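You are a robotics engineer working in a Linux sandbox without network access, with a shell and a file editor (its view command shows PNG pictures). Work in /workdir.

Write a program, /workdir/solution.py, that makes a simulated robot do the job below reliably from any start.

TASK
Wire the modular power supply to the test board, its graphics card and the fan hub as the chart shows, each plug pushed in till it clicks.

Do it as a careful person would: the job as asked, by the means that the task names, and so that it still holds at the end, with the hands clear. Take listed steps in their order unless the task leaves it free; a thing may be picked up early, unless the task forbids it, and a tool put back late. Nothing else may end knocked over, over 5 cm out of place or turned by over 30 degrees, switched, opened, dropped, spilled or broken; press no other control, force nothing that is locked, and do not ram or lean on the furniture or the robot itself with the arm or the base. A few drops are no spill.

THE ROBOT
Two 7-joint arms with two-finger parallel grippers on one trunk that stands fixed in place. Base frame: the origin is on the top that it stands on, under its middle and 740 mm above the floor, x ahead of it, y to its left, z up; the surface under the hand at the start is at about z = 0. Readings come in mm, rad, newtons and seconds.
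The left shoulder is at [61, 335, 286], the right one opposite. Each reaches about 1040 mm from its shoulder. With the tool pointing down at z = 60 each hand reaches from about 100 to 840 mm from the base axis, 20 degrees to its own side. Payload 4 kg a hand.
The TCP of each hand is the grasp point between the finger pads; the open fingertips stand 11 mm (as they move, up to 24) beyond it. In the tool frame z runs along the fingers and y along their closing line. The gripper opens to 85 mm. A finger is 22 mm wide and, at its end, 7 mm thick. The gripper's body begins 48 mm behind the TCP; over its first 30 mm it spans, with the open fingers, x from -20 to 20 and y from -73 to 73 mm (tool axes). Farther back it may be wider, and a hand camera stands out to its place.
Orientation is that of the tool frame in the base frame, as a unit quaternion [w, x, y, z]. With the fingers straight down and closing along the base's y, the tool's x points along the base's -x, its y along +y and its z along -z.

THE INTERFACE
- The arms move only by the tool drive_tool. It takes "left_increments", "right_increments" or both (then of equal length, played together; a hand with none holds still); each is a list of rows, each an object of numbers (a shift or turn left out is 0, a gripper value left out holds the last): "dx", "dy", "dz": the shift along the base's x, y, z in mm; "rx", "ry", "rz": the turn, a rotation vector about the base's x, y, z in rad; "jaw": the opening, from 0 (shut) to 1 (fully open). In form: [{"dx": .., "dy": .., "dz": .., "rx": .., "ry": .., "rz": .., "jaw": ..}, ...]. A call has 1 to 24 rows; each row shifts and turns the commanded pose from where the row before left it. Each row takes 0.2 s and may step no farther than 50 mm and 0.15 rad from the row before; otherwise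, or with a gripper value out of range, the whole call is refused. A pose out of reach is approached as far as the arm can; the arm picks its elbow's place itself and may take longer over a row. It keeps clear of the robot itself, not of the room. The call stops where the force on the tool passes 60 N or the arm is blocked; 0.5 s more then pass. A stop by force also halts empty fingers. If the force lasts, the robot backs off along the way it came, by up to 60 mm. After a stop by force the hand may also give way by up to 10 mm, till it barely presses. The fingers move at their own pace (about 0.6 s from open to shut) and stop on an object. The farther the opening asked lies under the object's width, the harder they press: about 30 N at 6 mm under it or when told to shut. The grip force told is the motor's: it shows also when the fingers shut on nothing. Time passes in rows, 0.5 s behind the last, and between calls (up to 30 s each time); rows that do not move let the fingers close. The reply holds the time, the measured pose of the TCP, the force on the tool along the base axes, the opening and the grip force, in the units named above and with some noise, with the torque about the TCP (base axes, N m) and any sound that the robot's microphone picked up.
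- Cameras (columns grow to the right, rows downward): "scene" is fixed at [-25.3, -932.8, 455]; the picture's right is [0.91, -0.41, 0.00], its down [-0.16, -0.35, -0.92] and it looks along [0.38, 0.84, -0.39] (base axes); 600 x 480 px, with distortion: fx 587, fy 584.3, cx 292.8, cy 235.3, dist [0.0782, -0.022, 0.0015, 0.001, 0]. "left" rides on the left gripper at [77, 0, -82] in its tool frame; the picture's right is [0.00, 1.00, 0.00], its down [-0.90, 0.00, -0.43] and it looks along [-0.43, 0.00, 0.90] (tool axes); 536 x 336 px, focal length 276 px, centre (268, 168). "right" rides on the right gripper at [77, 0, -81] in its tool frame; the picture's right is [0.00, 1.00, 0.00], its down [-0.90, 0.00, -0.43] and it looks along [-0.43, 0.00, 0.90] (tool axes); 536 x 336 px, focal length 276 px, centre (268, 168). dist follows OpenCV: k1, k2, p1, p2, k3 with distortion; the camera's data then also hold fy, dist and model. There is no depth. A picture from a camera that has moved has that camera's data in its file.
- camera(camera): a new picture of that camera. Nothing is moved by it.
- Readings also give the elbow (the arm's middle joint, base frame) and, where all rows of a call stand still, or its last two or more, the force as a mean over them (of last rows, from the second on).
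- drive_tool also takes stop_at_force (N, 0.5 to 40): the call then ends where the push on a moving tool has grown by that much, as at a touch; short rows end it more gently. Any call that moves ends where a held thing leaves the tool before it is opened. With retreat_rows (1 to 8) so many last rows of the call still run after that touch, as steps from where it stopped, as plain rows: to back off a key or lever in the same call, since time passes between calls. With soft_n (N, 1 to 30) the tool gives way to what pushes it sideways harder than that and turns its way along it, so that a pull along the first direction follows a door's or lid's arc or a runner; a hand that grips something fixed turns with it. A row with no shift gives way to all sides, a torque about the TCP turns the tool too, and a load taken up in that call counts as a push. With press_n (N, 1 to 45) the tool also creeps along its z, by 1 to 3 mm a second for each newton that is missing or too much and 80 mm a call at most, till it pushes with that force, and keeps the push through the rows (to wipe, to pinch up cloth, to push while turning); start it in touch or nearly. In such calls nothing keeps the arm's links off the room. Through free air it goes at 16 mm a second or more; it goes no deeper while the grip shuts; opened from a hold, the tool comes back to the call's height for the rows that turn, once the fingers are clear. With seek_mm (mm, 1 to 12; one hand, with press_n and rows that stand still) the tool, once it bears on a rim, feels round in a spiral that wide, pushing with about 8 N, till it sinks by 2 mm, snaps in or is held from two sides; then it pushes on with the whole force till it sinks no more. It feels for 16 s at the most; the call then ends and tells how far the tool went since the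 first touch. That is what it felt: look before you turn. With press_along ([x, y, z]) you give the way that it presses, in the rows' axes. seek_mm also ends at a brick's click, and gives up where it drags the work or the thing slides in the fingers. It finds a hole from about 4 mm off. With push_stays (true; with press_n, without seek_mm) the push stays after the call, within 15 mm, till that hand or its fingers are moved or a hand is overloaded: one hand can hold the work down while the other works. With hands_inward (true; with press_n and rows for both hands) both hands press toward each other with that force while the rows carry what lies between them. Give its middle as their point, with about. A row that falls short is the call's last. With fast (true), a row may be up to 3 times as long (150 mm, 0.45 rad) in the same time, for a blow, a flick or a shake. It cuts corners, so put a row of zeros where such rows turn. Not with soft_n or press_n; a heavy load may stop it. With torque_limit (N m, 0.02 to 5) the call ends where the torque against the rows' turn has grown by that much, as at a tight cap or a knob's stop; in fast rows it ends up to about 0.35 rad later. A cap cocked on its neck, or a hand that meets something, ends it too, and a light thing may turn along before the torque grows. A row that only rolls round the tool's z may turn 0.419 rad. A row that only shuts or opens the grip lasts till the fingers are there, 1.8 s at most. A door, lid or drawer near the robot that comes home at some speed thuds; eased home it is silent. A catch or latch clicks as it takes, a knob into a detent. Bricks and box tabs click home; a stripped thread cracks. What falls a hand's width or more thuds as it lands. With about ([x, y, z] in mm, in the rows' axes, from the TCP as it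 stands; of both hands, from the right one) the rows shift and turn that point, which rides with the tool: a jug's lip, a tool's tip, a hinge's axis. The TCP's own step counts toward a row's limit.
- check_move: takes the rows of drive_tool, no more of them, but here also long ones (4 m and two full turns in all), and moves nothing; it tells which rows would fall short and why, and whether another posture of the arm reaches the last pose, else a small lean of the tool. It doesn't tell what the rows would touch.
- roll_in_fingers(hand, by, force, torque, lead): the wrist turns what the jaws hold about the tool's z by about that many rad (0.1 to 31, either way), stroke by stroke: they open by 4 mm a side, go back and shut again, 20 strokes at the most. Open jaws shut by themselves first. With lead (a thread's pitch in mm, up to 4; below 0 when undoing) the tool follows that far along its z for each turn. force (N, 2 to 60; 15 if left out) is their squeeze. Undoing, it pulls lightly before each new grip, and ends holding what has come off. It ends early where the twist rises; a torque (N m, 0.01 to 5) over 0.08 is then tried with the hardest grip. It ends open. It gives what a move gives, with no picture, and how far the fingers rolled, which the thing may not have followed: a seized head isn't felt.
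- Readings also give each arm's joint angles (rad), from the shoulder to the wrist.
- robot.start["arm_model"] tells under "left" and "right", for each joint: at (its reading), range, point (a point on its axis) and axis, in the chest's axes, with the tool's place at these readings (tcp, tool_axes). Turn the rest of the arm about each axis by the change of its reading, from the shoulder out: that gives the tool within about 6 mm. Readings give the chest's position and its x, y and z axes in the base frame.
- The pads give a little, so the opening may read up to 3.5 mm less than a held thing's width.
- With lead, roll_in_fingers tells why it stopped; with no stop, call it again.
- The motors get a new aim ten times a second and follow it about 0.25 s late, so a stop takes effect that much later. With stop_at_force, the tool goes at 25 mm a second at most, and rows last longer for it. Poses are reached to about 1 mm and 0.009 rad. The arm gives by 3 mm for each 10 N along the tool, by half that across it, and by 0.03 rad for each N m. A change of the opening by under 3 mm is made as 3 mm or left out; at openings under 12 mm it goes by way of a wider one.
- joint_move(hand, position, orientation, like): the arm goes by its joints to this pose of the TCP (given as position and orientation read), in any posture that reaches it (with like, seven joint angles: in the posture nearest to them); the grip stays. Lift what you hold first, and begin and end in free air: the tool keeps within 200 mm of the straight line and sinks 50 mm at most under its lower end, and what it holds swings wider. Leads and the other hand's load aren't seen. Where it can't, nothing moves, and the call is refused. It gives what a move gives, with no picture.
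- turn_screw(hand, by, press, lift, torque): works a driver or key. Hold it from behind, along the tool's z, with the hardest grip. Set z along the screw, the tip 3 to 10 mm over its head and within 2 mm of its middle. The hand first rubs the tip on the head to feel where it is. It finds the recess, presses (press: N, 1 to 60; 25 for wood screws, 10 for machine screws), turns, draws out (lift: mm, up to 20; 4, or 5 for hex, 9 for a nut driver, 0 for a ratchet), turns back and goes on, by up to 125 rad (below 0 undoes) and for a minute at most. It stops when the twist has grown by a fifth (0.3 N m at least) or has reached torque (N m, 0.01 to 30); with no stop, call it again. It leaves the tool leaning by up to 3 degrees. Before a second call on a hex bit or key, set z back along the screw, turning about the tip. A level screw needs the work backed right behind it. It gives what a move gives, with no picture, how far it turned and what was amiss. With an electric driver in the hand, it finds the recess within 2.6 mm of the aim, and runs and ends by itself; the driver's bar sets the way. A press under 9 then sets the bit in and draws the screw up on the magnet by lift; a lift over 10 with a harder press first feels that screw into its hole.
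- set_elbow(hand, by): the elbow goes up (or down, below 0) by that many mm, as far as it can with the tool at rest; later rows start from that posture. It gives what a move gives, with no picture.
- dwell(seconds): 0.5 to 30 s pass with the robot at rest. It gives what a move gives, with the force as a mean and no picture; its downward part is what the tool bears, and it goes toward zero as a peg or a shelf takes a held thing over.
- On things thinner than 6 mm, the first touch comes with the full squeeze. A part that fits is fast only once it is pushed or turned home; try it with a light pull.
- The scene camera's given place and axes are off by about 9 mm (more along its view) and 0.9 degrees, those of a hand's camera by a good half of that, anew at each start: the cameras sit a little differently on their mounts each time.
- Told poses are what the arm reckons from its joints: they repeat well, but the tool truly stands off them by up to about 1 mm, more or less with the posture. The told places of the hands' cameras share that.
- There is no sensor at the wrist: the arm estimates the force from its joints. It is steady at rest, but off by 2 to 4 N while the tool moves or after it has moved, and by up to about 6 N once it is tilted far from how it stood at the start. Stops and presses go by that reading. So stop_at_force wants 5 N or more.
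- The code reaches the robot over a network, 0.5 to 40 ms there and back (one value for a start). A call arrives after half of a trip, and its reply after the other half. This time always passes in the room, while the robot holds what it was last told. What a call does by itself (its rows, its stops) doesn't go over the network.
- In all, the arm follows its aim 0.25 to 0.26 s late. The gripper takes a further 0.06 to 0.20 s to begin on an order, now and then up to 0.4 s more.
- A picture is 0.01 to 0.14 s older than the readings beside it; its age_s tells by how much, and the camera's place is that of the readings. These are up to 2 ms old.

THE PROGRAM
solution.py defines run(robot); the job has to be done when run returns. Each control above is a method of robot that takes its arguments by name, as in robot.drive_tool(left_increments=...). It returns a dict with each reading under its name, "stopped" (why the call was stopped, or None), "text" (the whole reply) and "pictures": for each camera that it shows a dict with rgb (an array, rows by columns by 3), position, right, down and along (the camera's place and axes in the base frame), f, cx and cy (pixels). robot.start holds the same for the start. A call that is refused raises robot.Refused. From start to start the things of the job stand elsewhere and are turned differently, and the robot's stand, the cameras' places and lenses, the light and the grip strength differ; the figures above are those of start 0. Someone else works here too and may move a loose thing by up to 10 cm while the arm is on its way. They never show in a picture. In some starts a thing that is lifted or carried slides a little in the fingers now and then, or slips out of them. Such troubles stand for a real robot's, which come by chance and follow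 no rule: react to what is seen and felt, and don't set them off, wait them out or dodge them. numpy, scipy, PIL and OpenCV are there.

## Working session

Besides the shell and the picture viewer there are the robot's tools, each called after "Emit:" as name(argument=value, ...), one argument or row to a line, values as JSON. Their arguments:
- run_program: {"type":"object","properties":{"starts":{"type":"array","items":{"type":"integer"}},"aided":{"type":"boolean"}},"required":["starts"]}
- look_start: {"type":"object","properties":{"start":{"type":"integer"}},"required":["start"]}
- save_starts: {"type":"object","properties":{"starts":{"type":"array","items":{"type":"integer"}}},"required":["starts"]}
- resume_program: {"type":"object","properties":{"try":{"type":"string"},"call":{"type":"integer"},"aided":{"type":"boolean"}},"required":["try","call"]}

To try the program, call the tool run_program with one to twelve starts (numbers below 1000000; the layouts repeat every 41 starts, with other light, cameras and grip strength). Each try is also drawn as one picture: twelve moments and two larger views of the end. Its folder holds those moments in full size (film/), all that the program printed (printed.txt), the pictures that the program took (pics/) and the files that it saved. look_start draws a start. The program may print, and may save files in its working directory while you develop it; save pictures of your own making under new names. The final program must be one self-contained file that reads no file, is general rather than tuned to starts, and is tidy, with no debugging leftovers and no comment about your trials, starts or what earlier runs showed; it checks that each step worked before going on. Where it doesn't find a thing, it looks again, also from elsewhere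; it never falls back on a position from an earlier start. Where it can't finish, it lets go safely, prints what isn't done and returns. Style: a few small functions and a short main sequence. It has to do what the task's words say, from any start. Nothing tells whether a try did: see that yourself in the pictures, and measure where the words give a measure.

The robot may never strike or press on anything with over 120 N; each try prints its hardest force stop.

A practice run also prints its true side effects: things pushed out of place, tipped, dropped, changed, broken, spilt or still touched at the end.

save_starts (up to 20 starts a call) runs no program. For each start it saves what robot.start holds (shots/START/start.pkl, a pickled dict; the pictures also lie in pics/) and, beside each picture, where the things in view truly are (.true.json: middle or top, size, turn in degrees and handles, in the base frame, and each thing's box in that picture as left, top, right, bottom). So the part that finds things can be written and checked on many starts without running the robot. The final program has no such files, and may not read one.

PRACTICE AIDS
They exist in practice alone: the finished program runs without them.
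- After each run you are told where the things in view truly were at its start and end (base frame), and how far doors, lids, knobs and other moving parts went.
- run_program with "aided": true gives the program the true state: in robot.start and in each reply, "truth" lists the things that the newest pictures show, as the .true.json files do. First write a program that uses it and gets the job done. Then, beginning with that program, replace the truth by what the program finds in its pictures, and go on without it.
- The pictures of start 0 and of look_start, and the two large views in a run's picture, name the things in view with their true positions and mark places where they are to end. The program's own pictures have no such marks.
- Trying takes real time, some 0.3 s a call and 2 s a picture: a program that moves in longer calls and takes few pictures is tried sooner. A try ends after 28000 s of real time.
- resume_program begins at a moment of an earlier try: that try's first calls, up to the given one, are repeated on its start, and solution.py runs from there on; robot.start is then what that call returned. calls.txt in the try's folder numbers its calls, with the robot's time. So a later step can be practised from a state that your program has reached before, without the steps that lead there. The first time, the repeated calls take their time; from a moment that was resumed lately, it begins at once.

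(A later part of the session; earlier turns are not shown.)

```bash
cd /workdir && cat p5_cell.py p6_plugs.py
```

```text
# ---------------------------------------------------------------- the work cell

SURROUNDINGS = {(name, colour): Shape(carried(inv(T), fixture.parts), 2, 35 if name == 'test board' else 45)
                for name, fixture in FIXTURES.items() for colour, T in fixture.sockets.items()}


class Cell:
    """The robot and what it knows of the things around it."""

    def __init__(self, robot):
        self.robot, self.last, self.sounds = robot, robot.start, []
        self.things, self.seated, self.keep_out = {}, {}, [(pose(), UNSEEN)]
        self.left, self.right = self.arms = Arm(self, 'left'), Arm(self, 'right')

    def call(self, what, **arguments):
        try:
            self.last = getattr(self.robot, what)(**arguments)
        except self.robot.Refused as reason:
            raise Trouble(f'a move was refused: {reason}')
        self.sounds.append(str(self.last.get('heard', '')))
        return self.last

    def heard(self, sound, since):
        return sum(sounds.count(sound) for sounds in self.sounds[since:])

    def known(self, arms=None, fixtures=True):
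        """The poses and boxes of what the cameras are expected to show."""
        hands = [(arm.tool, hand_parts(arm.width)) for arm in arms or self.arms]
        return hands + [*self.seated.values()] + [*self.things.values()] * fixtures

    def clearance(self, points, table=True):
        """The distance from points to the table, the things on it and the robot's mast."""
        x, y, z = np.moveaxis(points, -1, 0)
        mast = np.stack([40 - 0.35 * (np.clip(z, 100, 700) - 100), 0 * y, np.minimum(z, 700)], -1)
        gaps = np.minimum(z if table else np.inf, norm(points - mast, axis=-1) - 45)
        loop = [(self.things['power supply'][0], BLACK_LOOP)] if sum(colour == 'black' for _, colour in self.seated) == 2 else []
        for T, parts in [*self.things.values(), *self.seated.values(), *self.keep_out, *loop]:
            gaps = np.minimum(gaps, parts_gap(points @ inv(T)[:3, :3].T + inv(T)[:3, 3], parts))
        return gaps

    def hidden(self, point, eyes, arm):
        """From which eyes a known thing or the arm's hand covers the point."""
        ways = (eyes - point).astype('f')
        return np.any([ray_hits(apply(inv(T), point), ways @ T[:3, :3], part) < 1 for T, parts in self.known([arm]) for part in parts], 0)

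    def take_turn(self, point):
        """The arm on the side of a point, with the other one out of its way."""
        arm = self.left if point[1] > 0 else self.right
        arm.other.retire()
        return arm

    def done(self, job):
        return (job.fixture, job.colour) in self.seated

    def socket(self, job):
        return self.things[job.fixture][0] @ FIXTURES[job.fixture].sockets[job.colour]


def parts_gap(points, parts):
    low, high = np.array([(part.low, part.high) for part in parts], 'f').transpose(1, 2, 0)
    out = [np.maximum(low[k] - points[..., k, None].astype('f'), points[..., k, None].astype('f') - high[k]) for k in range(3)]
    return (np.sqrt(sum(np.maximum(k, 0) ** 2 for k in out)) + np.minimum(np.maximum(np.maximum(out[0], out[1]), out[2]), 0)).min(-1)


def quality(shape, views, T):
    """The shares of a shape's edges and colours that the views bear out."""
    edges, colours, rims, faces = sum(view.score(shape, T[None, None], 0) for view in views).ravel()
    return edges / (rims + 20), colours / (faces + 20)


def calibrate(arm, targets):
    """Takes pictures from above, and finds from them the colour of the mat and, by the fingers, how the camera truly sits."""
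    shots = [(arm.look(np.array(target), 400, UP), arm.tool) for target in targets]
    arm.tint = np.median([mat_tint(view.picture['rgb']) for view, _ in shots], 0)
    seeds = nudge(random.normal(size=(3000, 6)) * [6, 6, 9, 0, 0, 0], np.zeros(3))
    fingers, _ = fit(Shape(pads(arm.width), 2), [View(view.picture, arm.lens, arm.tint) for view, _ in shots], seeds,
                     [1, 1, 1, 0.2, 0.2, 0.2], fading(2.5, 40), straying(pose(), [6, 6, 6, 0.4, 0.4, 0.4]), most=40)
    arm.lens = inv(fingers[0]) @ arm.lens
    return [View(view.picture, tool @ arm.lens, arm.tint, [(tool, hand_parts(85))]) for view, tool in shots]


def survey(cell):
    """Finds the fixtures and the chart from above, and gives each arm a place to wait at."""
    views = [view for arm in cell.arms for view in calibrate(arm, [(300, 130 * arm.side, 0), (380, 220 * arm.side, 0), (300, 330 * arm.side, 0)])]
    shape, grid = Shape(BENCH, 20), np.mgrid[280:700:25, -400:150:25, 0:1].reshape(3, -1).T
    bench = fit(shape, views, pose(grid), [1, 1, 0, 0, 0, 0.3], fading(12, 12), most=4)[0][0]
    print('bench', six(bench), np.round(quality(shape, views, bench), 2))  # dbg
    if quality(shape, views, bench)[1] < 0.2:
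        raise Trouble('the power supply and the test board were not found')
    seeds = bench @ nudge(random.uniform(-1, 1, (1500, 6)) * [60, 70, 0, 0, 0, 12] + [0, 305, 0, 0, 0, 0], np.zeros(3))
    chart = fit(Shape(CHART_FOOT, 8), views, seeds, [1, 3, 0, 0, 0, 0.4], fading(6, 12), most=6)[0][0]
    cell.things = {name: (bench @ fixture.place, fixture.parts) for name, fixture in FIXTURES.items()}
    cell.things['chart'], cell.keep_out = (chart @ CHART_LEAN, CHART), [(bench, WALLS)]
    for arm in cell.arms:
        waits = [arm.plan([pose([250, y * arm.side, 400], turn('ZY', 0, 180))]) for y in ((430, 400) if arm.side > 0 else (580, 550))]
        arm.rest = min(waits, key=lambda wait: wait[0])[1][0]
        arm.retire()


def measure_fixture(cell, job, slant=0.5):
    """Looks at the job's socket from close by, slanting off its axis, and corrects the pose of its fixture. Returns the views."""
    socket, (T, parts) = cell.socket(job), cell.things[job.fixture]
    arm, shape = cell.take_turn(socket[:3, 3]), Shape(parts, 2 if job.fixture == 'fan hub' else 5)
    ways = unit(UP - 0.65 / slant * socket[:3, 0]) + [(0, -0.35, 0), (0, 0.35, 0)] - slant * socket[2, 0] * socket[:3, 2]
    shots = [(arm.look(socket[:3, 3], 170, way), cell.known(fixtures=False)) for way in ways]
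    views = [view.among(rest) for view, rest in shots]
    seeds = T @ nudge(random.normal(size=(100, 6)) * [4, 4, 0, 0, 0, 0.5], np.zeros(3))
    found = fit(shape, views, seeds, [1, 1, 0, 0, 0, 0.3], fading(2, 14), straying(T, [4, 4, 1, 1, 1, 0.4]), most=4)[0][0]
    print(' fixture', job.fixture, six(found), six(inv(T) @ found), np.round(quality(shape, views, found), 2))  # dbg
    cell.things[job.fixture] = found, parts
    return [view.among(rest + [*cell.things.values()]) for view, rest in shots]


def locate_socket(job, arm, view):
    """Where the job's socket appears to be in a view, in which the arm holds a plug before it."""
    socket = arm.cell.socket(job)
    view = view.among(arm.cell.known(fixtures=False) + [(arm.plug, plug_parts(job.colour))])
    seeds = socket @ pose(random.normal(size=(150, 3)) * 2)
    return fit(SURROUNDINGS[job.fixture, job.colour], [view], seeds, [1, 1, 1, 0, 0, 0], fading(1, 10), straying(socket, [1.5] * 6, [view]), most=3)[0][0]


# ---------------------------------------------------------------- finding plugs

PLUGS = {colour: Shape(plug_parts(colour), 2 if colour != 'black' else 2.5) for colour in WIDTH}
CORNERS = {colour: [p for part in plug_parts(colour) for p in itertools.product(*zip(part.low, part.high))] for colour in WIDTH}
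HEART = np.array([-3., 0, 1])


def spots(cell, colour, views, low, high, step):
    """The points between two corners at which the views agree best on a lump of a plug's colour."""
    def votes(what, blur):
        evidence, seen = np.array([view.glance(what, points, blur) for view in views]).transpose(1, 0, 2)
        return ((evidence + 1) * seen).sum(0) / np.maximum(seen.sum(0), 2)
    points = np.mgrid[tuple(slice(a, b, step) for a, b in zip(low, high))].reshape(3, -1).T.astype(float)
    points = points[votes(colour, 4.5) > 0.65 + 0.003 * points[:, 2]]
    points, found = points[cell.clearance(points) > 1], []
    worth = votes(colour, 4.5) - 0.3 * votes(colour, 10 + WIDTH[colour] / 2) - 0.004 * points[:, 2]
    if colour == 'white':  # So much else is white that its yellow lead must show beside it.
        worth += 2 * np.minimum(votes(STRANDS[colour], 14), 0.5)
    while len(points) and len(found) < 8:
        near = norm(points - points[worth.argmax()], axis=1) < 14 + WIDTH[colour] / 2
        found.append(points[near & (worth > worth.max() - 0.2)].mean(0))
        points, worth = points[~near], worth[~near]
    return found


def fit_plug(colour, views, spot):
    """The pose of the plug at a spot, however it lies. One that seems to hover just over the table is set down on it."""
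    shape, wide, n = PLUGS[colour], WIDTH[colour], 2000
    axes = np.concatenate([Rot.random(n // 2, random).as_matrix(), turn('ZYX', *(random.normal(size=(3, n // 2)) * [[500], [10], [20]]))])
    seeds = pose(spot + random.normal(size=(n, 3)) * 2, axes) @ pose(random.normal(size=(n, 1)) * [0, wide / 5, 0] - HEART)
    height = lambda poses: apply(poses, CORNERS[colour])[..., 2].min(-1)
    sunk = lambda poses: 4 * np.minimum(height(poses) + 0.5, 0) ** 2
    seeds[:, 2, 3] -= np.minimum(height(seeds), 0)
    spread = [1, wide / 20, 1, 4, 4, 2 + 30 / wide]
    best = fit(shape, views, seeds, spread, fading(2.2, 10), sunk, most=40, keep=4)[0][0]
    flips = [pose([-3.5 * (end > 0), y, 0], turn('xz', roll, end)) for roll in (0, 90, 180, 270) for end in (0, 180) for y in (-wide / 5, 0, wide / 5)]
    P = fit(shape, views, best @ flips, spread, fading(1.2, 14), sunk, most=24, keep=8)[0][0]
    sight = np.mean([view.camera[:3, 3] for view in views], 0) - P[:3, 3]
    return P, pose(-sight / sight[2] * height(P) * (height(P) < 3)) @ P


def look_closely(arm, spot):
    first = arm.look(spot, 165, (-0.3, 0.3 * arm.side, 1))
    return [first, arm.look(spot, 165, UP, [first])]


def plugs_near(arm, colour, spot, most, strict):
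    """Looks closely at a spot and at the plugs around it. Returns their poses and the views."""
    views, aims, found = [], [], []
    for _ in range(3):
        aims.append(spot)
        views += look_closely(arm, spot)
        points = spots(arm.cell, colour, views, np.maximum(aims[0] - [90, 90, 40], [70, -1e3, 4]), aims[0] + [90, 90, 30], 3)[:most + 1]
        spot = next((point for point in points[:most] if norm(aims - point, axis=1).min() > 35), None)
        if spot is None:
            break
    for point in points:
        seen, P = fit_plug(colour, views, point)
        edges, colours = quality(PLUGS[colour], views, seen)
        note('plug', colour, P, round(seen[2, 3] - P[2, 3], 1), round(edges, 2), round(colours, 2))  # dbg
        if edges * (colours + 0.3) > strict and all(norm(change(P, other)[0]) > 12 for other in found):
            found.append(P)
            if len(found) == most:
                break
    return found, views


def find_plugs(cell, job):
    """Searches for the lead's loose plugs, where it is expected first and then over the whole table. Yields them with their views."""
    job.views, visited = [], [(0, 0, 0)]
    for middle in (job.near, job.near + random.normal(size=3) * [60, 60, 0], (300, -330, 0), (300, 330, 0), (330, 0, 0)):
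        arm = cell.take_turn(middle)
        with suppress(Trouble):
            job.views = job.views[-4:] + [arm.look(np.array(middle), 370, (0, 0.3 * side, 1)) for side in (arm.side, -arm.side)]
            fresh = [spot for spot in spots(cell, job.colour, job.views, (90, -650, 6), (640, 650, 130), 5) if norm(visited - spot, axis=1).min() > 50
                     and (job.anchor is None or norm(spot - job.anchor[:3, 3]) < LEAD[job.colour])]
            for spot in fresh[:2]:
                note('spot', job.colour, pose(spot))  # dbg
                visited.append(spot)
                yield plugs_near(cell.take_turn(spot), job.colour, spot, 2 if job.anchor is None else 1, 0.19 * 0.75 ** job.vain_searches)


def refit(colour, views, P, doubt):
    """The pose of a plug that is expected at P, give or take `doubt`. A single view must make a strong case for a large change."""
    def search(doubt):
        seeds = P @ nudge(random.normal(size=(800, 6)) * doubt * np.linspace(0, 2, 800)[:, None], HEART)
        poses, worths = fit(PLUGS[colour], views, seeds, np.minimum(doubt, [1, 1, 1, 4, 4, 3]), fading(max(1, doubt[2] / 3), 14), straying(P, doubt, views), most=10)
        return poses[0], worths[0]
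    (close, worth), (far, more) = search(np.minimum(doubt, [0.6, 0.6, 0.6, 1.5, 1.5, 1.5])), search(np.array(doubt))
    found = far if more > (max(worth + 18, 10) if len(views) == 1 else worth) else close
    note('refit', colour, found, six(inv(P) @ found), round(worth), round(more), np.round(quality(PLUGS[colour], views, found), 2))  # dbg
    return found


def trace(cell, colour, views, P):
    """Points 10 mm apart along a lead, from the back of its plug on. The likeliest courses are grown point by point."""
    def support(points):
        evidence, seen = np.array([view.glance(STRANDS[colour], points, 2) for view in views]).transpose(1, 0, 2)
        return ((evidence + 0.65) * seen).sum(0)
    courses, ways, worth, n = apply(P, [[[-13., 0, 0]]]), -P[None, :3, 0], np.zeros(1), 6000
    for _ in range(12):
        old, bends = random.integers(len(courses), size=n), random.normal(size=(n, 3)) * 0.15
        ways = unit(ways[old] + bends)
        points = courses[old, -1] + 10 * ways
        worth = worth[old] + support(points) - 10 * (bends ** 2).sum(1) + 0.3 * np.minimum(cell.clearance(points) - 2, 0)
        best = np.argsort(-worth)[:400]
        courses, ways, worth = np.concatenate([courses[old], points[:, None]], 1)[best], ways[best], worth[best]
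    borne_out = support(courses[0, 1:]) > 0
    return courses[0, 1:][:np.argmin([*(borne_out[1:] | borne_out[:-1]), False]) + 1]


def along_lead(cell, job, plug, views):
    """Follows a lead away from its plug. Yields where the plug would be if the lead ended sooner, with views of what comes after."""
    for _ in range(3):
        if len(lead := trace(cell, job.colour, views, plug)) < 7:
            return
        plug = pointing(lead[-4], unit(lead[-5] - lead[-3])) @ ahead(13)
        views = look_closely(cell.take_turn(lead[-1]), lead[-1])
        note('standin', job.colour, plug, len(lead))  # dbg
        yield plug, views


def plug_in_socket(job, views):
    """The pose of a plug that is seen in the job's socket, by the lead that comes out of it; else None."""
    near = straying(job.socket @ ahead(-2), [4, 1, 1, 2, 4, 4])
    penalty = lambda poses: near(poses) + 10 * np.maximum((inv(job.socket) @ poses)[..., 0, 3] - 1, 0) ** 2
    seeds = job.socket @ pose(random.uniform(-8, 1, (800, 1)) * [1, 0, 0]) @ nudge(random.normal(size=(800, 6)) * [0, 0.5, 0.5, 1, 3, 3], np.array([5., 0, 0]))
    P = fit(PLUGS[job.colour], views, seeds, [1, 0.7, 0.7, 1, 2, 2], fading(0.6, 10), penalty, most=12)[0][0]
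    evidence, seen = np.array([view.glance(STRANDS[job.colour], apply(P, np.mgrid[-44:-28:2, -2:3:2, 0:1].reshape(3, -1).T), 1.5) for view in views]).transpose(1, 0, 2)
    sign = np.where(seen, evidence, -0.7).mean() + 2 * quality(PLUGS[job.colour], views, P)[0]
    print('  in socket?', round(float(sign), 2), six(inv(job.socket) @ P))  # dbg
    return P if sign > (0.2 if job.colour == 'white' else -0.2) else None  # The black lead has yellow strands, too.
```

```bash
cd /workdir && cat p7_plan.py
```

```text
# ---------------------------------------------------------------- choosing grips and ways

PLAY = 7
HALF_TURN = pose(axes=turn('z', 180))


def leaning(lean, roll=0):
    """A tool that points down at a plug's latch, leant towards its lead and rolled about it."""
    return pose(axes=turn('XYX', roll, -lean, 180))


def finger_points(width):
    """Points on the fingers, both shut on that width and open around it."""
    pad = [(x, y, z) for x in (-11, -5.5, 0, 5.5, 11) for y in (0.5, PLAY + 7) for z in (0, 7, 16, 27)]
    link = [(x * side, PLAY + y, z) for side in (-1, 1) for x, y, z in ((8, 15, 9), (8, 15, 22), (14, 22, 38), (14, 0, 38), (14, 24, 52))]
    return np.array([(x, side * (width / 2 + y), tip(width) - z) for x, y, z in pad + link for side in (-1, 1)])


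def grip_table(colour, kind):
    """Tool poses in a plug's frame that hold it by the sides of its body, by the sides of its nose, or flat by its nose and latch."""
    half, nose, stiff = WIDTH[colour] / 2, NOSE[colour], colour == 'black'
    (rear, fore), high, width, frame = {'body': ((-13, 0), 5, 2 * half, pose()), 'nose': ((2, 9.5), nose, 2 * half - 2.8, pose()),
                                         'flat': ((2, 8), 3.5, nose + 8.6, pose([0, 0, 4.3 - nose / 2], turn('x', 90)))}[kind]
    face = np.mgrid[rear + 0.25:fore:0.5, 0:1, -high + 0.25:high:0.5].reshape(3, -1).T
    spared, table = np.mgrid[-28:2.1, 0:1, -high - 1:high + 1.1].reshape(3, -1).T, []
    for lean, aside, deep in itertools.product(range(-180, 180, 10), np.arange(-10.5, 11, 1.5), range(10)):
        G = ahead((rear + fore) / 2) @ leaning(lean) @ pose([aside, 0, deep - tip(width)])
        under = lambda points, rim: ((np.abs((local := apply(inv(G), points))[:, 0]) < 11 - rim) & (local[:, 2] < tip(width) - rim)).sum() / 4
        area = under(face, 0.6)
        if area > 15 and (kind == 'body' or not under(spared, 0)) and not (stiff and kind == 'nose' and 10 < lean < 170):
            weak = (40 + 30 * stiff) / np.sqrt(area) + abs(aside) / 20 + 12 * stiff * max(0, 1 - abs(lean - 90) / 35)
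            front = apply(G, [(x, 0, tip(width)) for x in span(11)])[:, 0].max()
            table.append(Record(pose=frame @ G, width=width, kind=kind, lean=lean, weak=weak, front=front))
    return table


GRIPS = {(colour, kind): grip_table(colour, kind) for colour in WIDTH for kind in ('body', 'nose', 'flat')}


def lead_grips(colour, P, lead, k):
    """Grips on the k-th point of the lead of a plug at P."""
    frame, width = inv(P) @ pointing(lead[k], unit(lead[k - 1] - lead[k + 1])), WIRE[colour]
    return [Record(pose=frame @ leaning(lean, roll) @ pose([0, 0, deep - tip(width)]), width=width, kind='lead', lean=lean, weak=10 + k / 2 + 16 / deep + abs(roll) / 20)
            for lean in range(-45, 46, 15) for roll in (-40, -20, 0, 20, 40) for deep in (2, 4, 7, 11)]


def grip_costs(cell, grips, P, margin=0.4):
    """How badly each grip points or crowds the things around a plug at P."""
    tools, costs = P @ np.array([grip.pose for grip in grips]), np.full(len(grips), float(BLOCKED))
    some = tools[:, 2, 2] < margin / 20 - 0.32
    fingers = apply(tools[some], finger_points(grips[0].width))
    gaps = cell.clearance(fingers).min(1)
    costs[some] = crowding(gaps - margin, 4) / 3 + BLOCKED * (gaps < margin) + 3 * (1 + tools[some, 2, 2])
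    if grips[0].kind == 'lead':
        costs[some] += 3 * crowding(cell.clearance(fingers, table=False).min(1), 12)
    return costs


def blinds(grip):
    """Whether the hand's camera, with this grip, cannot see both the plug's nose and the socket before it."""
    x, _, z = apply(grip, [77., 0, -82])
    return not 22 < abs(np.degrees(np.arctan2(-x, z)) % 360 - 90) < 85


def best_grips(cell, grips, *poses):
    """For each lean the grip that does best at all these poses of the plug, with the camera on either side."""
    costs, best = sum(grip_costs(cell, grips, P) for P in poses) + [grip.weak for grip in grips], {}
    for k in np.argsort(costs)[:(costs < BLOCKED).sum()]:
        best.setdefault(grips[k].lean, k)
    return [Record(**{**vars(grips[k]), 'pose': G, 'cost': costs[k] + 7 * (grips[k].kind == 'body' and blinds(G))})
            for k in list(best.values())[:10] for G in (grips[k].pose, grips[k].pose @ HALF_TURN)]


def rolled(P, offset, play):
    """The poses that jaws can roll a plug into by at most `play` degrees, if they meet its sides or, with an offset of 90 degrees, its faces."""
    roll = (np.degrees(np.arctan2(P[2, 1], P[2, 2])) + offset + 90) % 180 - 90
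    if abs(P[2, 0]) > 0.85:
        return [P]
    return [P @ pose(axes=turn('x', jaws - roll)) for jaws in 3 * np.unique(np.round(np.clip([-18, 0, 18, roll * (abs(roll) > 18)], roll - play, roll + play) / 3)) if abs(jaws) < 62]


def route(cell, start, goal):
    """Plug poses from a start to a goal, over the things and the leads between them."""
    for height in range(min(55 + 20 * len(cell.seated), 135), 220, 25):
        a, b = (raised(P, max(0, height - P[2, 3])) for P in (start, goal))
        if cell.clearance(np.linspace(a[:3, 3], b[:3, 3], 20)).min() > 30:
            break
    return np.array([P for P, after in ((a, start), (b, goal)) if P[2, 3] > after[2, 3] + 5] + [goal])


def approach(cell, P, socket):
    return np.array([P, *route(cell, P, socket @ ahead(-32)), socket])


def strain(job, grip, poses):
    """A cost for plug poses that would pull at the lead's other end, given that the lead needs room to bend."""
    if job.anchor is None:
        return np.zeros(len(poses))
    bend = 7.5 * WIRE[job.colour]
    held, spare = (grip.pose[:3, 3], -15) if grip.kind == 'lead' else ([-bend, 0, 0], 10)
    return crowding(LEAD[job.colour] + spare - bend - norm(held) - norm(apply(poses, held) - apply(job.anchor, [-bend, 0, 0]), axis=-1), 70)


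def poised(tool, gap):
    """Where a hand comes from to take something that lies: partly from behind and mostly from above."""
    return pose(gap * unit([0, 0, 2.] - tool[:3, 2])) @ tool


def hands_apart(grip, takes):
    """The gaps between a hand with this grip on a plug and the other hand with each of those."""
    tools = inv(grip.pose) @ np.array([take.pose for take in takes])
    balls, fingers = apply(tools, HAND_BALLS[:, :3]), apply(tools, finger_points(takes[0].width))
    gaps = norm(balls[:, :, None] - HAND_BALLS[:, :3], axis=-1) - HAND_BALLS[:, 3:] - HAND_BALLS[:, 3]
    return np.min([gaps.min((1, 2)) / 2, *(parts_gap(fingers, hand_parts(grip.width + play)).min(1) for play in (0, 2 * PLAY))], 0)


def socket_grips(cell, job):
    """The grips that suit the job's socket, each with the effort that it takes either arm to bring it there.

    Some stay far back on the plug, to leave room for another hand.
    The stiff black lead gives way towards the latch's far side only, so neither the hand nor its camera may be there."""
    stiff = job.colour == 'black'
    grips = [grip for grip in GRIPS[job.colour, 'body'] if not stiff or grip.lean <= 90]
    takes = {take.pose.tobytes(): take for limit in (30, -2, -5) for take in best_grips(cell, [grip for grip in grips if grip.front < limit], job.socket)
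             if not stiff or take.pose[2, 0] > -0.3}
    way = approach(cell, job.socket @ ahead(-32), job.socket)[-3:]
    for take in takes.values():
        take.efforts = {arm: arm.plan(way @ take.pose, None, [arm.other.rest])[0] for arm in cell.arms}
    return list(takes.values())


def take_costs(job, taker, grip):
    """What it costs an arm to take a plug that is held by this grip with each of the grips that suit the socket."""
    gaps = hands_apart(grip, job.takes)
    costs = [take.cost + take.efforts[taker] / (1 + (take.efforts[taker] < BLOCKED)) for take in job.takes]
    return costs + crowding(gaps - 1.5, 4) / 2 + BLOCKED * ((gaps < 1.5) | (grip.kind in ('body', 'lead')))


def standoff(tool):
    """Where a hand waits before it takes a plug from the other one."""
    return tool @ pose([22, 0, -60])


def plan_direct(job, arm, grip, P, q):
    """The cost of taking the held plug from P straight into the socket."""
    cost = grip_costs(arm.cell, [grip], job.socket @ ahead(-3), -3)[0]
    if grip.kind != 'body' or cost >= BLOCKED:
        return BLOCKED
    return cost + arm.plan(between(*approach(arm.cell, P, job.socket) @ grip.pose), q, [arm.other.rest])[0]


def plan_handover(job, giver, grip, P, q, tries=20):
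    """The best place and grip for the other hand to take the plug over and bring it to the socket."""
    cell, taker, n = giver.cell, giver.other, 30000
    takes, best = take_costs(job, taker, grip), Record(cost=BLOCKED)
    if takes.min() >= BLOCKED:
        return best
    which = random.choice(np.flatnonzero(takes < BLOCKED), n)
    twists = Rot.from_rotvec(random.normal(size=(n, 3)) * random.uniform(0.3, 1.3, (n, 1))) * Rot.from_rotvec(random.random((n, 1)) * change(P, job.socket)[1])
    places = pose((P[:3, 3] + job.socket[:3, 3]) / 2 * [1, 1, 0] + random.uniform([-160, -200, 90], [120, 200, 220], (n, 3)), twists.as_matrix() @ P[:3, :3])
    gives, tools = places @ grip.pose, places @ np.array([take.pose for take in job.takes])[which]
    detour = (angle(places, P) + angle(places, job.socket) - angle(P, job.socket)) * WIRE[job.colour]
    costs = (takes[which] + detour / 3 + BLOCKED * (detour > 24) + strain(job, grip, places)
             + sum(norm(places[:, :3, 3] - T[:3, 3], axis=1) for T in (P, job.socket)) / 100 + 2 * angle(P, job.socket)
             + 8 * (np.maximum(gives[:, 2, 2] + 0.7, 0) + np.maximum(tools[:, 2, 2] + 0.7, 0) + np.abs(tools[:, 2, 1]) / 2) + 6 * (tools[:, 2, 0] < 0))
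    wrists = [apply(T, [0, 0, -HAND]) for T in (gives, tools)]
    costs += crowding((wrists[1] - wrists[0])[:, 1] * taker.side, 250) + sum(arm.stretch(wrist) for arm, wrist in zip((giver, taker), wrists))
    few = np.argsort(costs)[:3000]
    costs[few] += crowding(cell.clearance(places[few, :3, 3]) - 45, 50)
    for k in few[np.argsort(costs[few] + giver.roughly(gives[few]) + taker.roughly(standoff(tools[few])))[:tries]]:
        cost, chain = giver.plan(between(P @ grip.pose, *route(cell, P, places[k]) @ grip.pose), q, [taker.rest])
        if costs[k] + cost < best.cost:
            path = [standoff(tools[k]), tools[k]] + between(*approach(cell, places[k], job.socket) @ job.takes[which[k]].pose)
            more, postures = taker.plan(path, None, [chain[-1], chain[-1], giver.rest])
            if costs[k] + cost + more < best.cost:
                best = Record(cost=costs[k] + cost + more, place=places[k], tool=tools[k], posture=postures[0])
    return best


def choose_take(job, giver):
    """The grip with which the waiting hand can best take the plug, as it now sits in the other one, and bring it to the socket."""
    taker, P = giver.other, giver.plug
    costs = take_costs(job, taker, giver.grip) + [15 * angle(P @ take.pose, taker.tool) for take in job.takes]
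    for k in np.argsort(costs)[:min(8, (costs < BLOCKED).sum())]:
        there, onward = between(taker.tool, P @ job.takes[k].pose), between(*approach(giver.cell, P, job.socket) @ job.takes[k].pose)
        if taker.plan(there + onward, taker.joints, [giver.joints] * len(there) + [giver.rest])[0] < BLOCKED:
            return job.takes[k]
    raise Trouble('the plug has turned in the fingers')


def clutter(views, points):
    """The share of points that something loose lies on."""
    evidence, seen = np.array([view.glance('wire', points.reshape(-1, 3), 0) for view in views]).transpose(1, 0, 2)
    return np.clip(np.where(seen, evidence, 0.3).min(0), 0, 1).reshape(points.shape[:-1]).mean(-1)


def at_socket(job, P):
    return norm(change(P, job.socket)[0]) < 22 and angle(P, job.socket) < 0.7


def lead_holds(cell, job, plug, views):
    lead = trace(cell, job.colour, views, plug)
    for k in range(1, len(lead) - 1):
        yield 'table', plug, best_grips(cell, lead_grips(job.colour, plug, lead, k), plug)[:8]


def plug_holds(cell, job, plug, views):
    """The ways to hold a plug: what the grip is for, the plug's pose once it is held, and the grips."""
    if at_socket(job, plug):
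        yield 'socket', plug, best_grips(cell, GRIPS[job.colour, 'body'], plug, job.socket)
        return
    for P in rolled(plug, 90, 30):
        yield 'handover', P, best_grips(cell, GRIPS[job.colour, 'flat'], P)
    for P in rolled(plug, 0, 75 * NOSE[job.colour] / WIDTH[job.colour] * (job.colour != 'black')):
        yield 'socket', P, best_grips(cell, GRIPS[job.colour, 'body'], P, job.socket)
        yield 'handover', P, best_grips(cell, GRIPS[job.colour, 'nose'], P)
        yield 'table', P, best_grips(cell, GRIPS[job.colour, 'body'], P)[:6]
    yield from lead_holds(cell, job, plug, views)


def hindrance(cell, job, grip, tool, views):
    """A cost for loose things under the fingers, for fixed ones beside their way down, and for grips like those that were tried."""
    landing = [(x, side * (grip.width / 2 + y), tip(grip.width)) for x in (-10, -5, 0, 5, 10) for y in (4, 9, 14) for side in (-1, 1)]
    sweep = apply(np.array([poised(tool, gap) for gap in range(8, 50, 4)]), finger_points(grip.width))
    return (40 * clutter(views, apply(tool, landing)) + 40 * np.clip(1.4 - cell.clearance(sweep, table=False).min() / 6, 0, 1)
            + sum(3 + 10 * (angle(T, tool) < 0.15) + 6 * (norm(change(T, tool)[0]) < 15) for kind, T in job.tried if kind == grip.kind))


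def pick_options(cell, job, plug, views, holds):
    """The grips on a plug that either arm can reach, with their costs."""
    for use, P, grips in holds(cell, job, plug, views):
        onward = approach(cell, P, job.socket) if use == 'socket' else np.array([P, raised(P, 80)])
        twist = (use == 'socket') * (20 + WIDTH[job.colour] ** 2 / 35) * abs(P[2, 0] - job.socket[2, 0])
        for grip, arm in itertools.product(grips, job.arms):
            tool = P @ grip.pose
            later = take_costs(job, arm.other, grip).min() if use == 'handover' else 0
            if later + arm.roughly(tool[None])[0] < BLOCKED:
                effort, chain = arm.plan([poised(tool, 60), tool] + between(*onward @ grip.pose), None, [arm.other.rest])
                cost = grip.cost + hindrance(cell, job, grip, tool, views) + twist + norm(change(plug, job.socket)[0]) / 8 + 25 * angle(P, plug)
                if effort < BLOCKED:
                    yield Record(use=use, cost=cost, effort=effort, later=later, arm=arm, grip=grip, plug=plug, held=P, postures=chain, views=views, holds=holds)


def plan_pick(cell, job, plugs, views, holds=plug_holds):
    """Which plug to take, with which hand, grip and posture; None if no hand can get at one."""
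    options, best = [option for plug in plugs for option in pick_options(cell, job, plug, views, holds)], Record(total=np.inf)
    for option, mate in itertools.product(options, plugs * (job.fixture == 'power supply')):  # The other plug is dragged along, and only the right side is free.
        option.cost += 3 * WIRE[job.colour] * (np.cross(option.plug[:3, 0], change(option.plug, mate)[0])[2] > 10)
    options.sort(key=lambda option: option.cost + option.effort + option.later)
    for (use, extra), arm in itertools.product((('socket', 0), ('handover', 0), ('table', 85)), cell.arms):
        for option in [option for option in options if option.use == use and option.arm is arm][:5]:
            if option.cost + option.later + extra < best.total:
                start = (job, arm, option.grip, option.held, option.postures[1])
                onward = 10 * (arm.side * job.home[1] < 0) if use == 'table' else plan_direct(*start) if use == 'socket' else plan_handover(*start).cost
                option.total = option.cost + option.effort / 2 + extra + onward
                print('  option', use, arm.name, option.grip.kind, option.grip.lean, option.grip.pose[:3, 0].round(1), round(option.grip.pose[0, 3]), round(option.cost, 1), round(option.effort, 1), round(option.total, 1))  # dbg
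                best = min(best, option, key=lambda option: option.total)
    return best if options else None


def choose_loose(cell, job):
    """The first good pick that a search turns up. A lead whose plugs both lie out of reach is taken farther along."""
    finds, out_of_reach = find_plugs(cell, job), []
    for plugs, views in finds:
        if choice := plan_pick(cell, job, plugs, views):
            other = choice.use == 'table' and job.anchor is None and plan_pick(cell, job, *next(finds, ([], views)))
            return other if other and other.total < choice.total else choice
        out_of_reach += [(plug, views) for plug in plugs if job.anchor is None]
    with suppress(Trouble):
        for plug, views in itertools.chain(*(along_lead(cell, job, *find) for find in out_of_reach)):
            if choice := plan_pick(cell, job, [plug], views, lead_holds):
                return choice


def reconsider(cell, job, choice):
    """A pick far along the lead is planned anew, after looks from both sides of the lead that tell how high it runs."""
    if choice is None or norm(choice.grip.pose[:3, 3]) < 55:
        return choice
    start, end = apply(choice.plug, [(0, 0, 0), choice.grip.pose[:3, 3]])
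    arm, across = cell.take_turn(end), unit(np.cross(UP, end - start))
    views = [arm.look([(start + end) / 2, end], 165, UP + 0.55 * side * across) for side in (-1, 1)]
    return plan_pick(cell, job, [choice.plug], choice.views + views, choice.holds)


def plan_lift(job, arm):
    """Two tool poses: one from which the held plug's whole lead hangs free, and one as high over the free table."""
    places = np.array([arm.tool[:3, 3], job.home * [1, 1.45, 0]]) * [1, 1, 0] + [0, 0, LEAD[job.colour] + 50]
    tilts = Rot.from_rotvec(np.cumsum(random.normal(size=(150, 2, 3)) * 0.6, 1).reshape(-1, 3)).as_matrix().reshape(-1, 2, 3, 3)
    return min(pose(places, tilts @ arm.tool[:3, :3]), key=lambda way: arm.plan(between(arm.tool, *way), arm.joints)[0] + 3 * way[1, 2, 2])


def retake_costs(job, cell, places):
    """A rough cost of taking a plug from each place again, even if it comes to lie a little turned.

    For an upright socket it is taken by its nose, and best by the arm that its latch is to face."""
    level = pose(places[:, :3, 3] * [1, 1, 0] + [0, 0, 5.3], turn('z', np.degrees(np.arctan2(places[:, 1, 0], places[:, 0, 0]))))
    roomiest, upright = level[cell.clearance(level[:, :3, 3], table=False).argmax()], job.socket[2, 0] < -0.5
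    grips = best_grips(cell, GRIPS[job.colour, 'nose'], roomiest) if upright else best_grips(cell, GRIPS[job.colour, 'body'], roomiest, job.socket)
    costs = [np.full(len(level), 70)]
    for grip in grips[:12]:
        turned = [level @ pose(axes=turn('z', yaw)) for yaw in (0, -8, 12)]
        fingers = [grip_costs(cell, [grip] * len(P), P) for P in turned]
        for arm in cell.arms:
            exact, *others = [arm.roughly(P @ grip.pose) + cost for P, cost in zip(turned, fingers)]
            onward = 40 * max(0, -arm.side * job.socket[1, 2]) if upright else arm.roughly((job.socket @ grip.pose)[None])
            costs.append(exact + np.minimum(others, 30).sum(0) / 3 + onward + grip.cost / 2)
    return np.min(costs, 0) + 2 * angle(level, job.socket)


def plan_lay_down(job, arm):
    """Tool poses that bring the held plug to a free place on the table, where it is easy to take again.

    A stiff lead lets it lie only where it points away from the hinge, the point at which the lead bends."""
    cell, P, n = arm.cell, arm.plug, 30000
    tilts = random.uniform([0, -20, -180], [360, 50, 180], (n, 3)) * np.c_[np.ones(n), np.repeat(random.random((n, 1)) < 0.5, 2, 1)]
    places = pose(random.uniform(np.clip(P[:3, 3] - 280, [130, -540, 0], [600, 540, 0]), np.clip(P[:3, 3] + 280, [130, -540, 0], [600, 540, 0]), (n, 3)), turn('ZYX', *tilts.T))
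    places[:, 2, 3] += 2 - apply(places, np.r_[CORNERS[job.colour], apply(arm.grip.pose, finger_points(arm.grip.width))])[..., 2].min(1)
    costs = (angle(places, P) * (WIRE[job.colour] / 6) ** 2 + norm(places[:, :3, 3] - job.home, axis=1) / 60 + 2 * strain(job, arm.grip, places) + 10 * norm(places[:, 2, :3] - UP, axis=1)
             + 10 * np.maximum((places @ arm.grip.pose)[:, 2, 2] + 0.7, 0) + 4 * crowding(cell.clearance(places[:, :3, 3], table=False) - 30, 50))
    costs += sum(15 * np.maximum(1 - norm(places[:, :2, 3] - spot[:2], axis=1) / 120, 0) for spot in job.laid)
    sway = (places[:, :3, 3] - job.hinge) * [1, 1, 0]
    costs += (WIRE[job.colour] / 6) ** 4 * (norm(places[:, :3, 0] - unit(sway), axis=1) + np.maximum(1 - norm(sway, axis=1) / 90, 0))
    places, costs = places[np.argsort(costs)[:1200]], np.sort(costs)[:1200]
    around = places[:, None, :3, 3] * [1, 1, 0] + np.mgrid[-45:46:15, -45:46:15, 3:4].reshape(3, -1).T
    costs += 50 * clutter(job.views, around) + arm.roughly(raised(places @ arm.grip.pose, 40)) + retake_costs(job, cell, places) / (1 + (job.colour != 'black'))
    part = arm.grip.pose if arm.grip.kind == 'lead' else pose()
    ways = [np.array([*route(cell, P @ part, raised(places[k] @ part, 15)) @ inv(part), places[k]]) for k in np.argsort(costs)[:12]]
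    efforts = [arm.plan(between(arm.tool, *way @ arm.grip.pose), arm.joints)[0] + strain(job, arm.grip, way).max() for way in ways]
    return ways[np.argmin(np.sort(costs)[:12] + efforts)] @ arm.grip.pose
```

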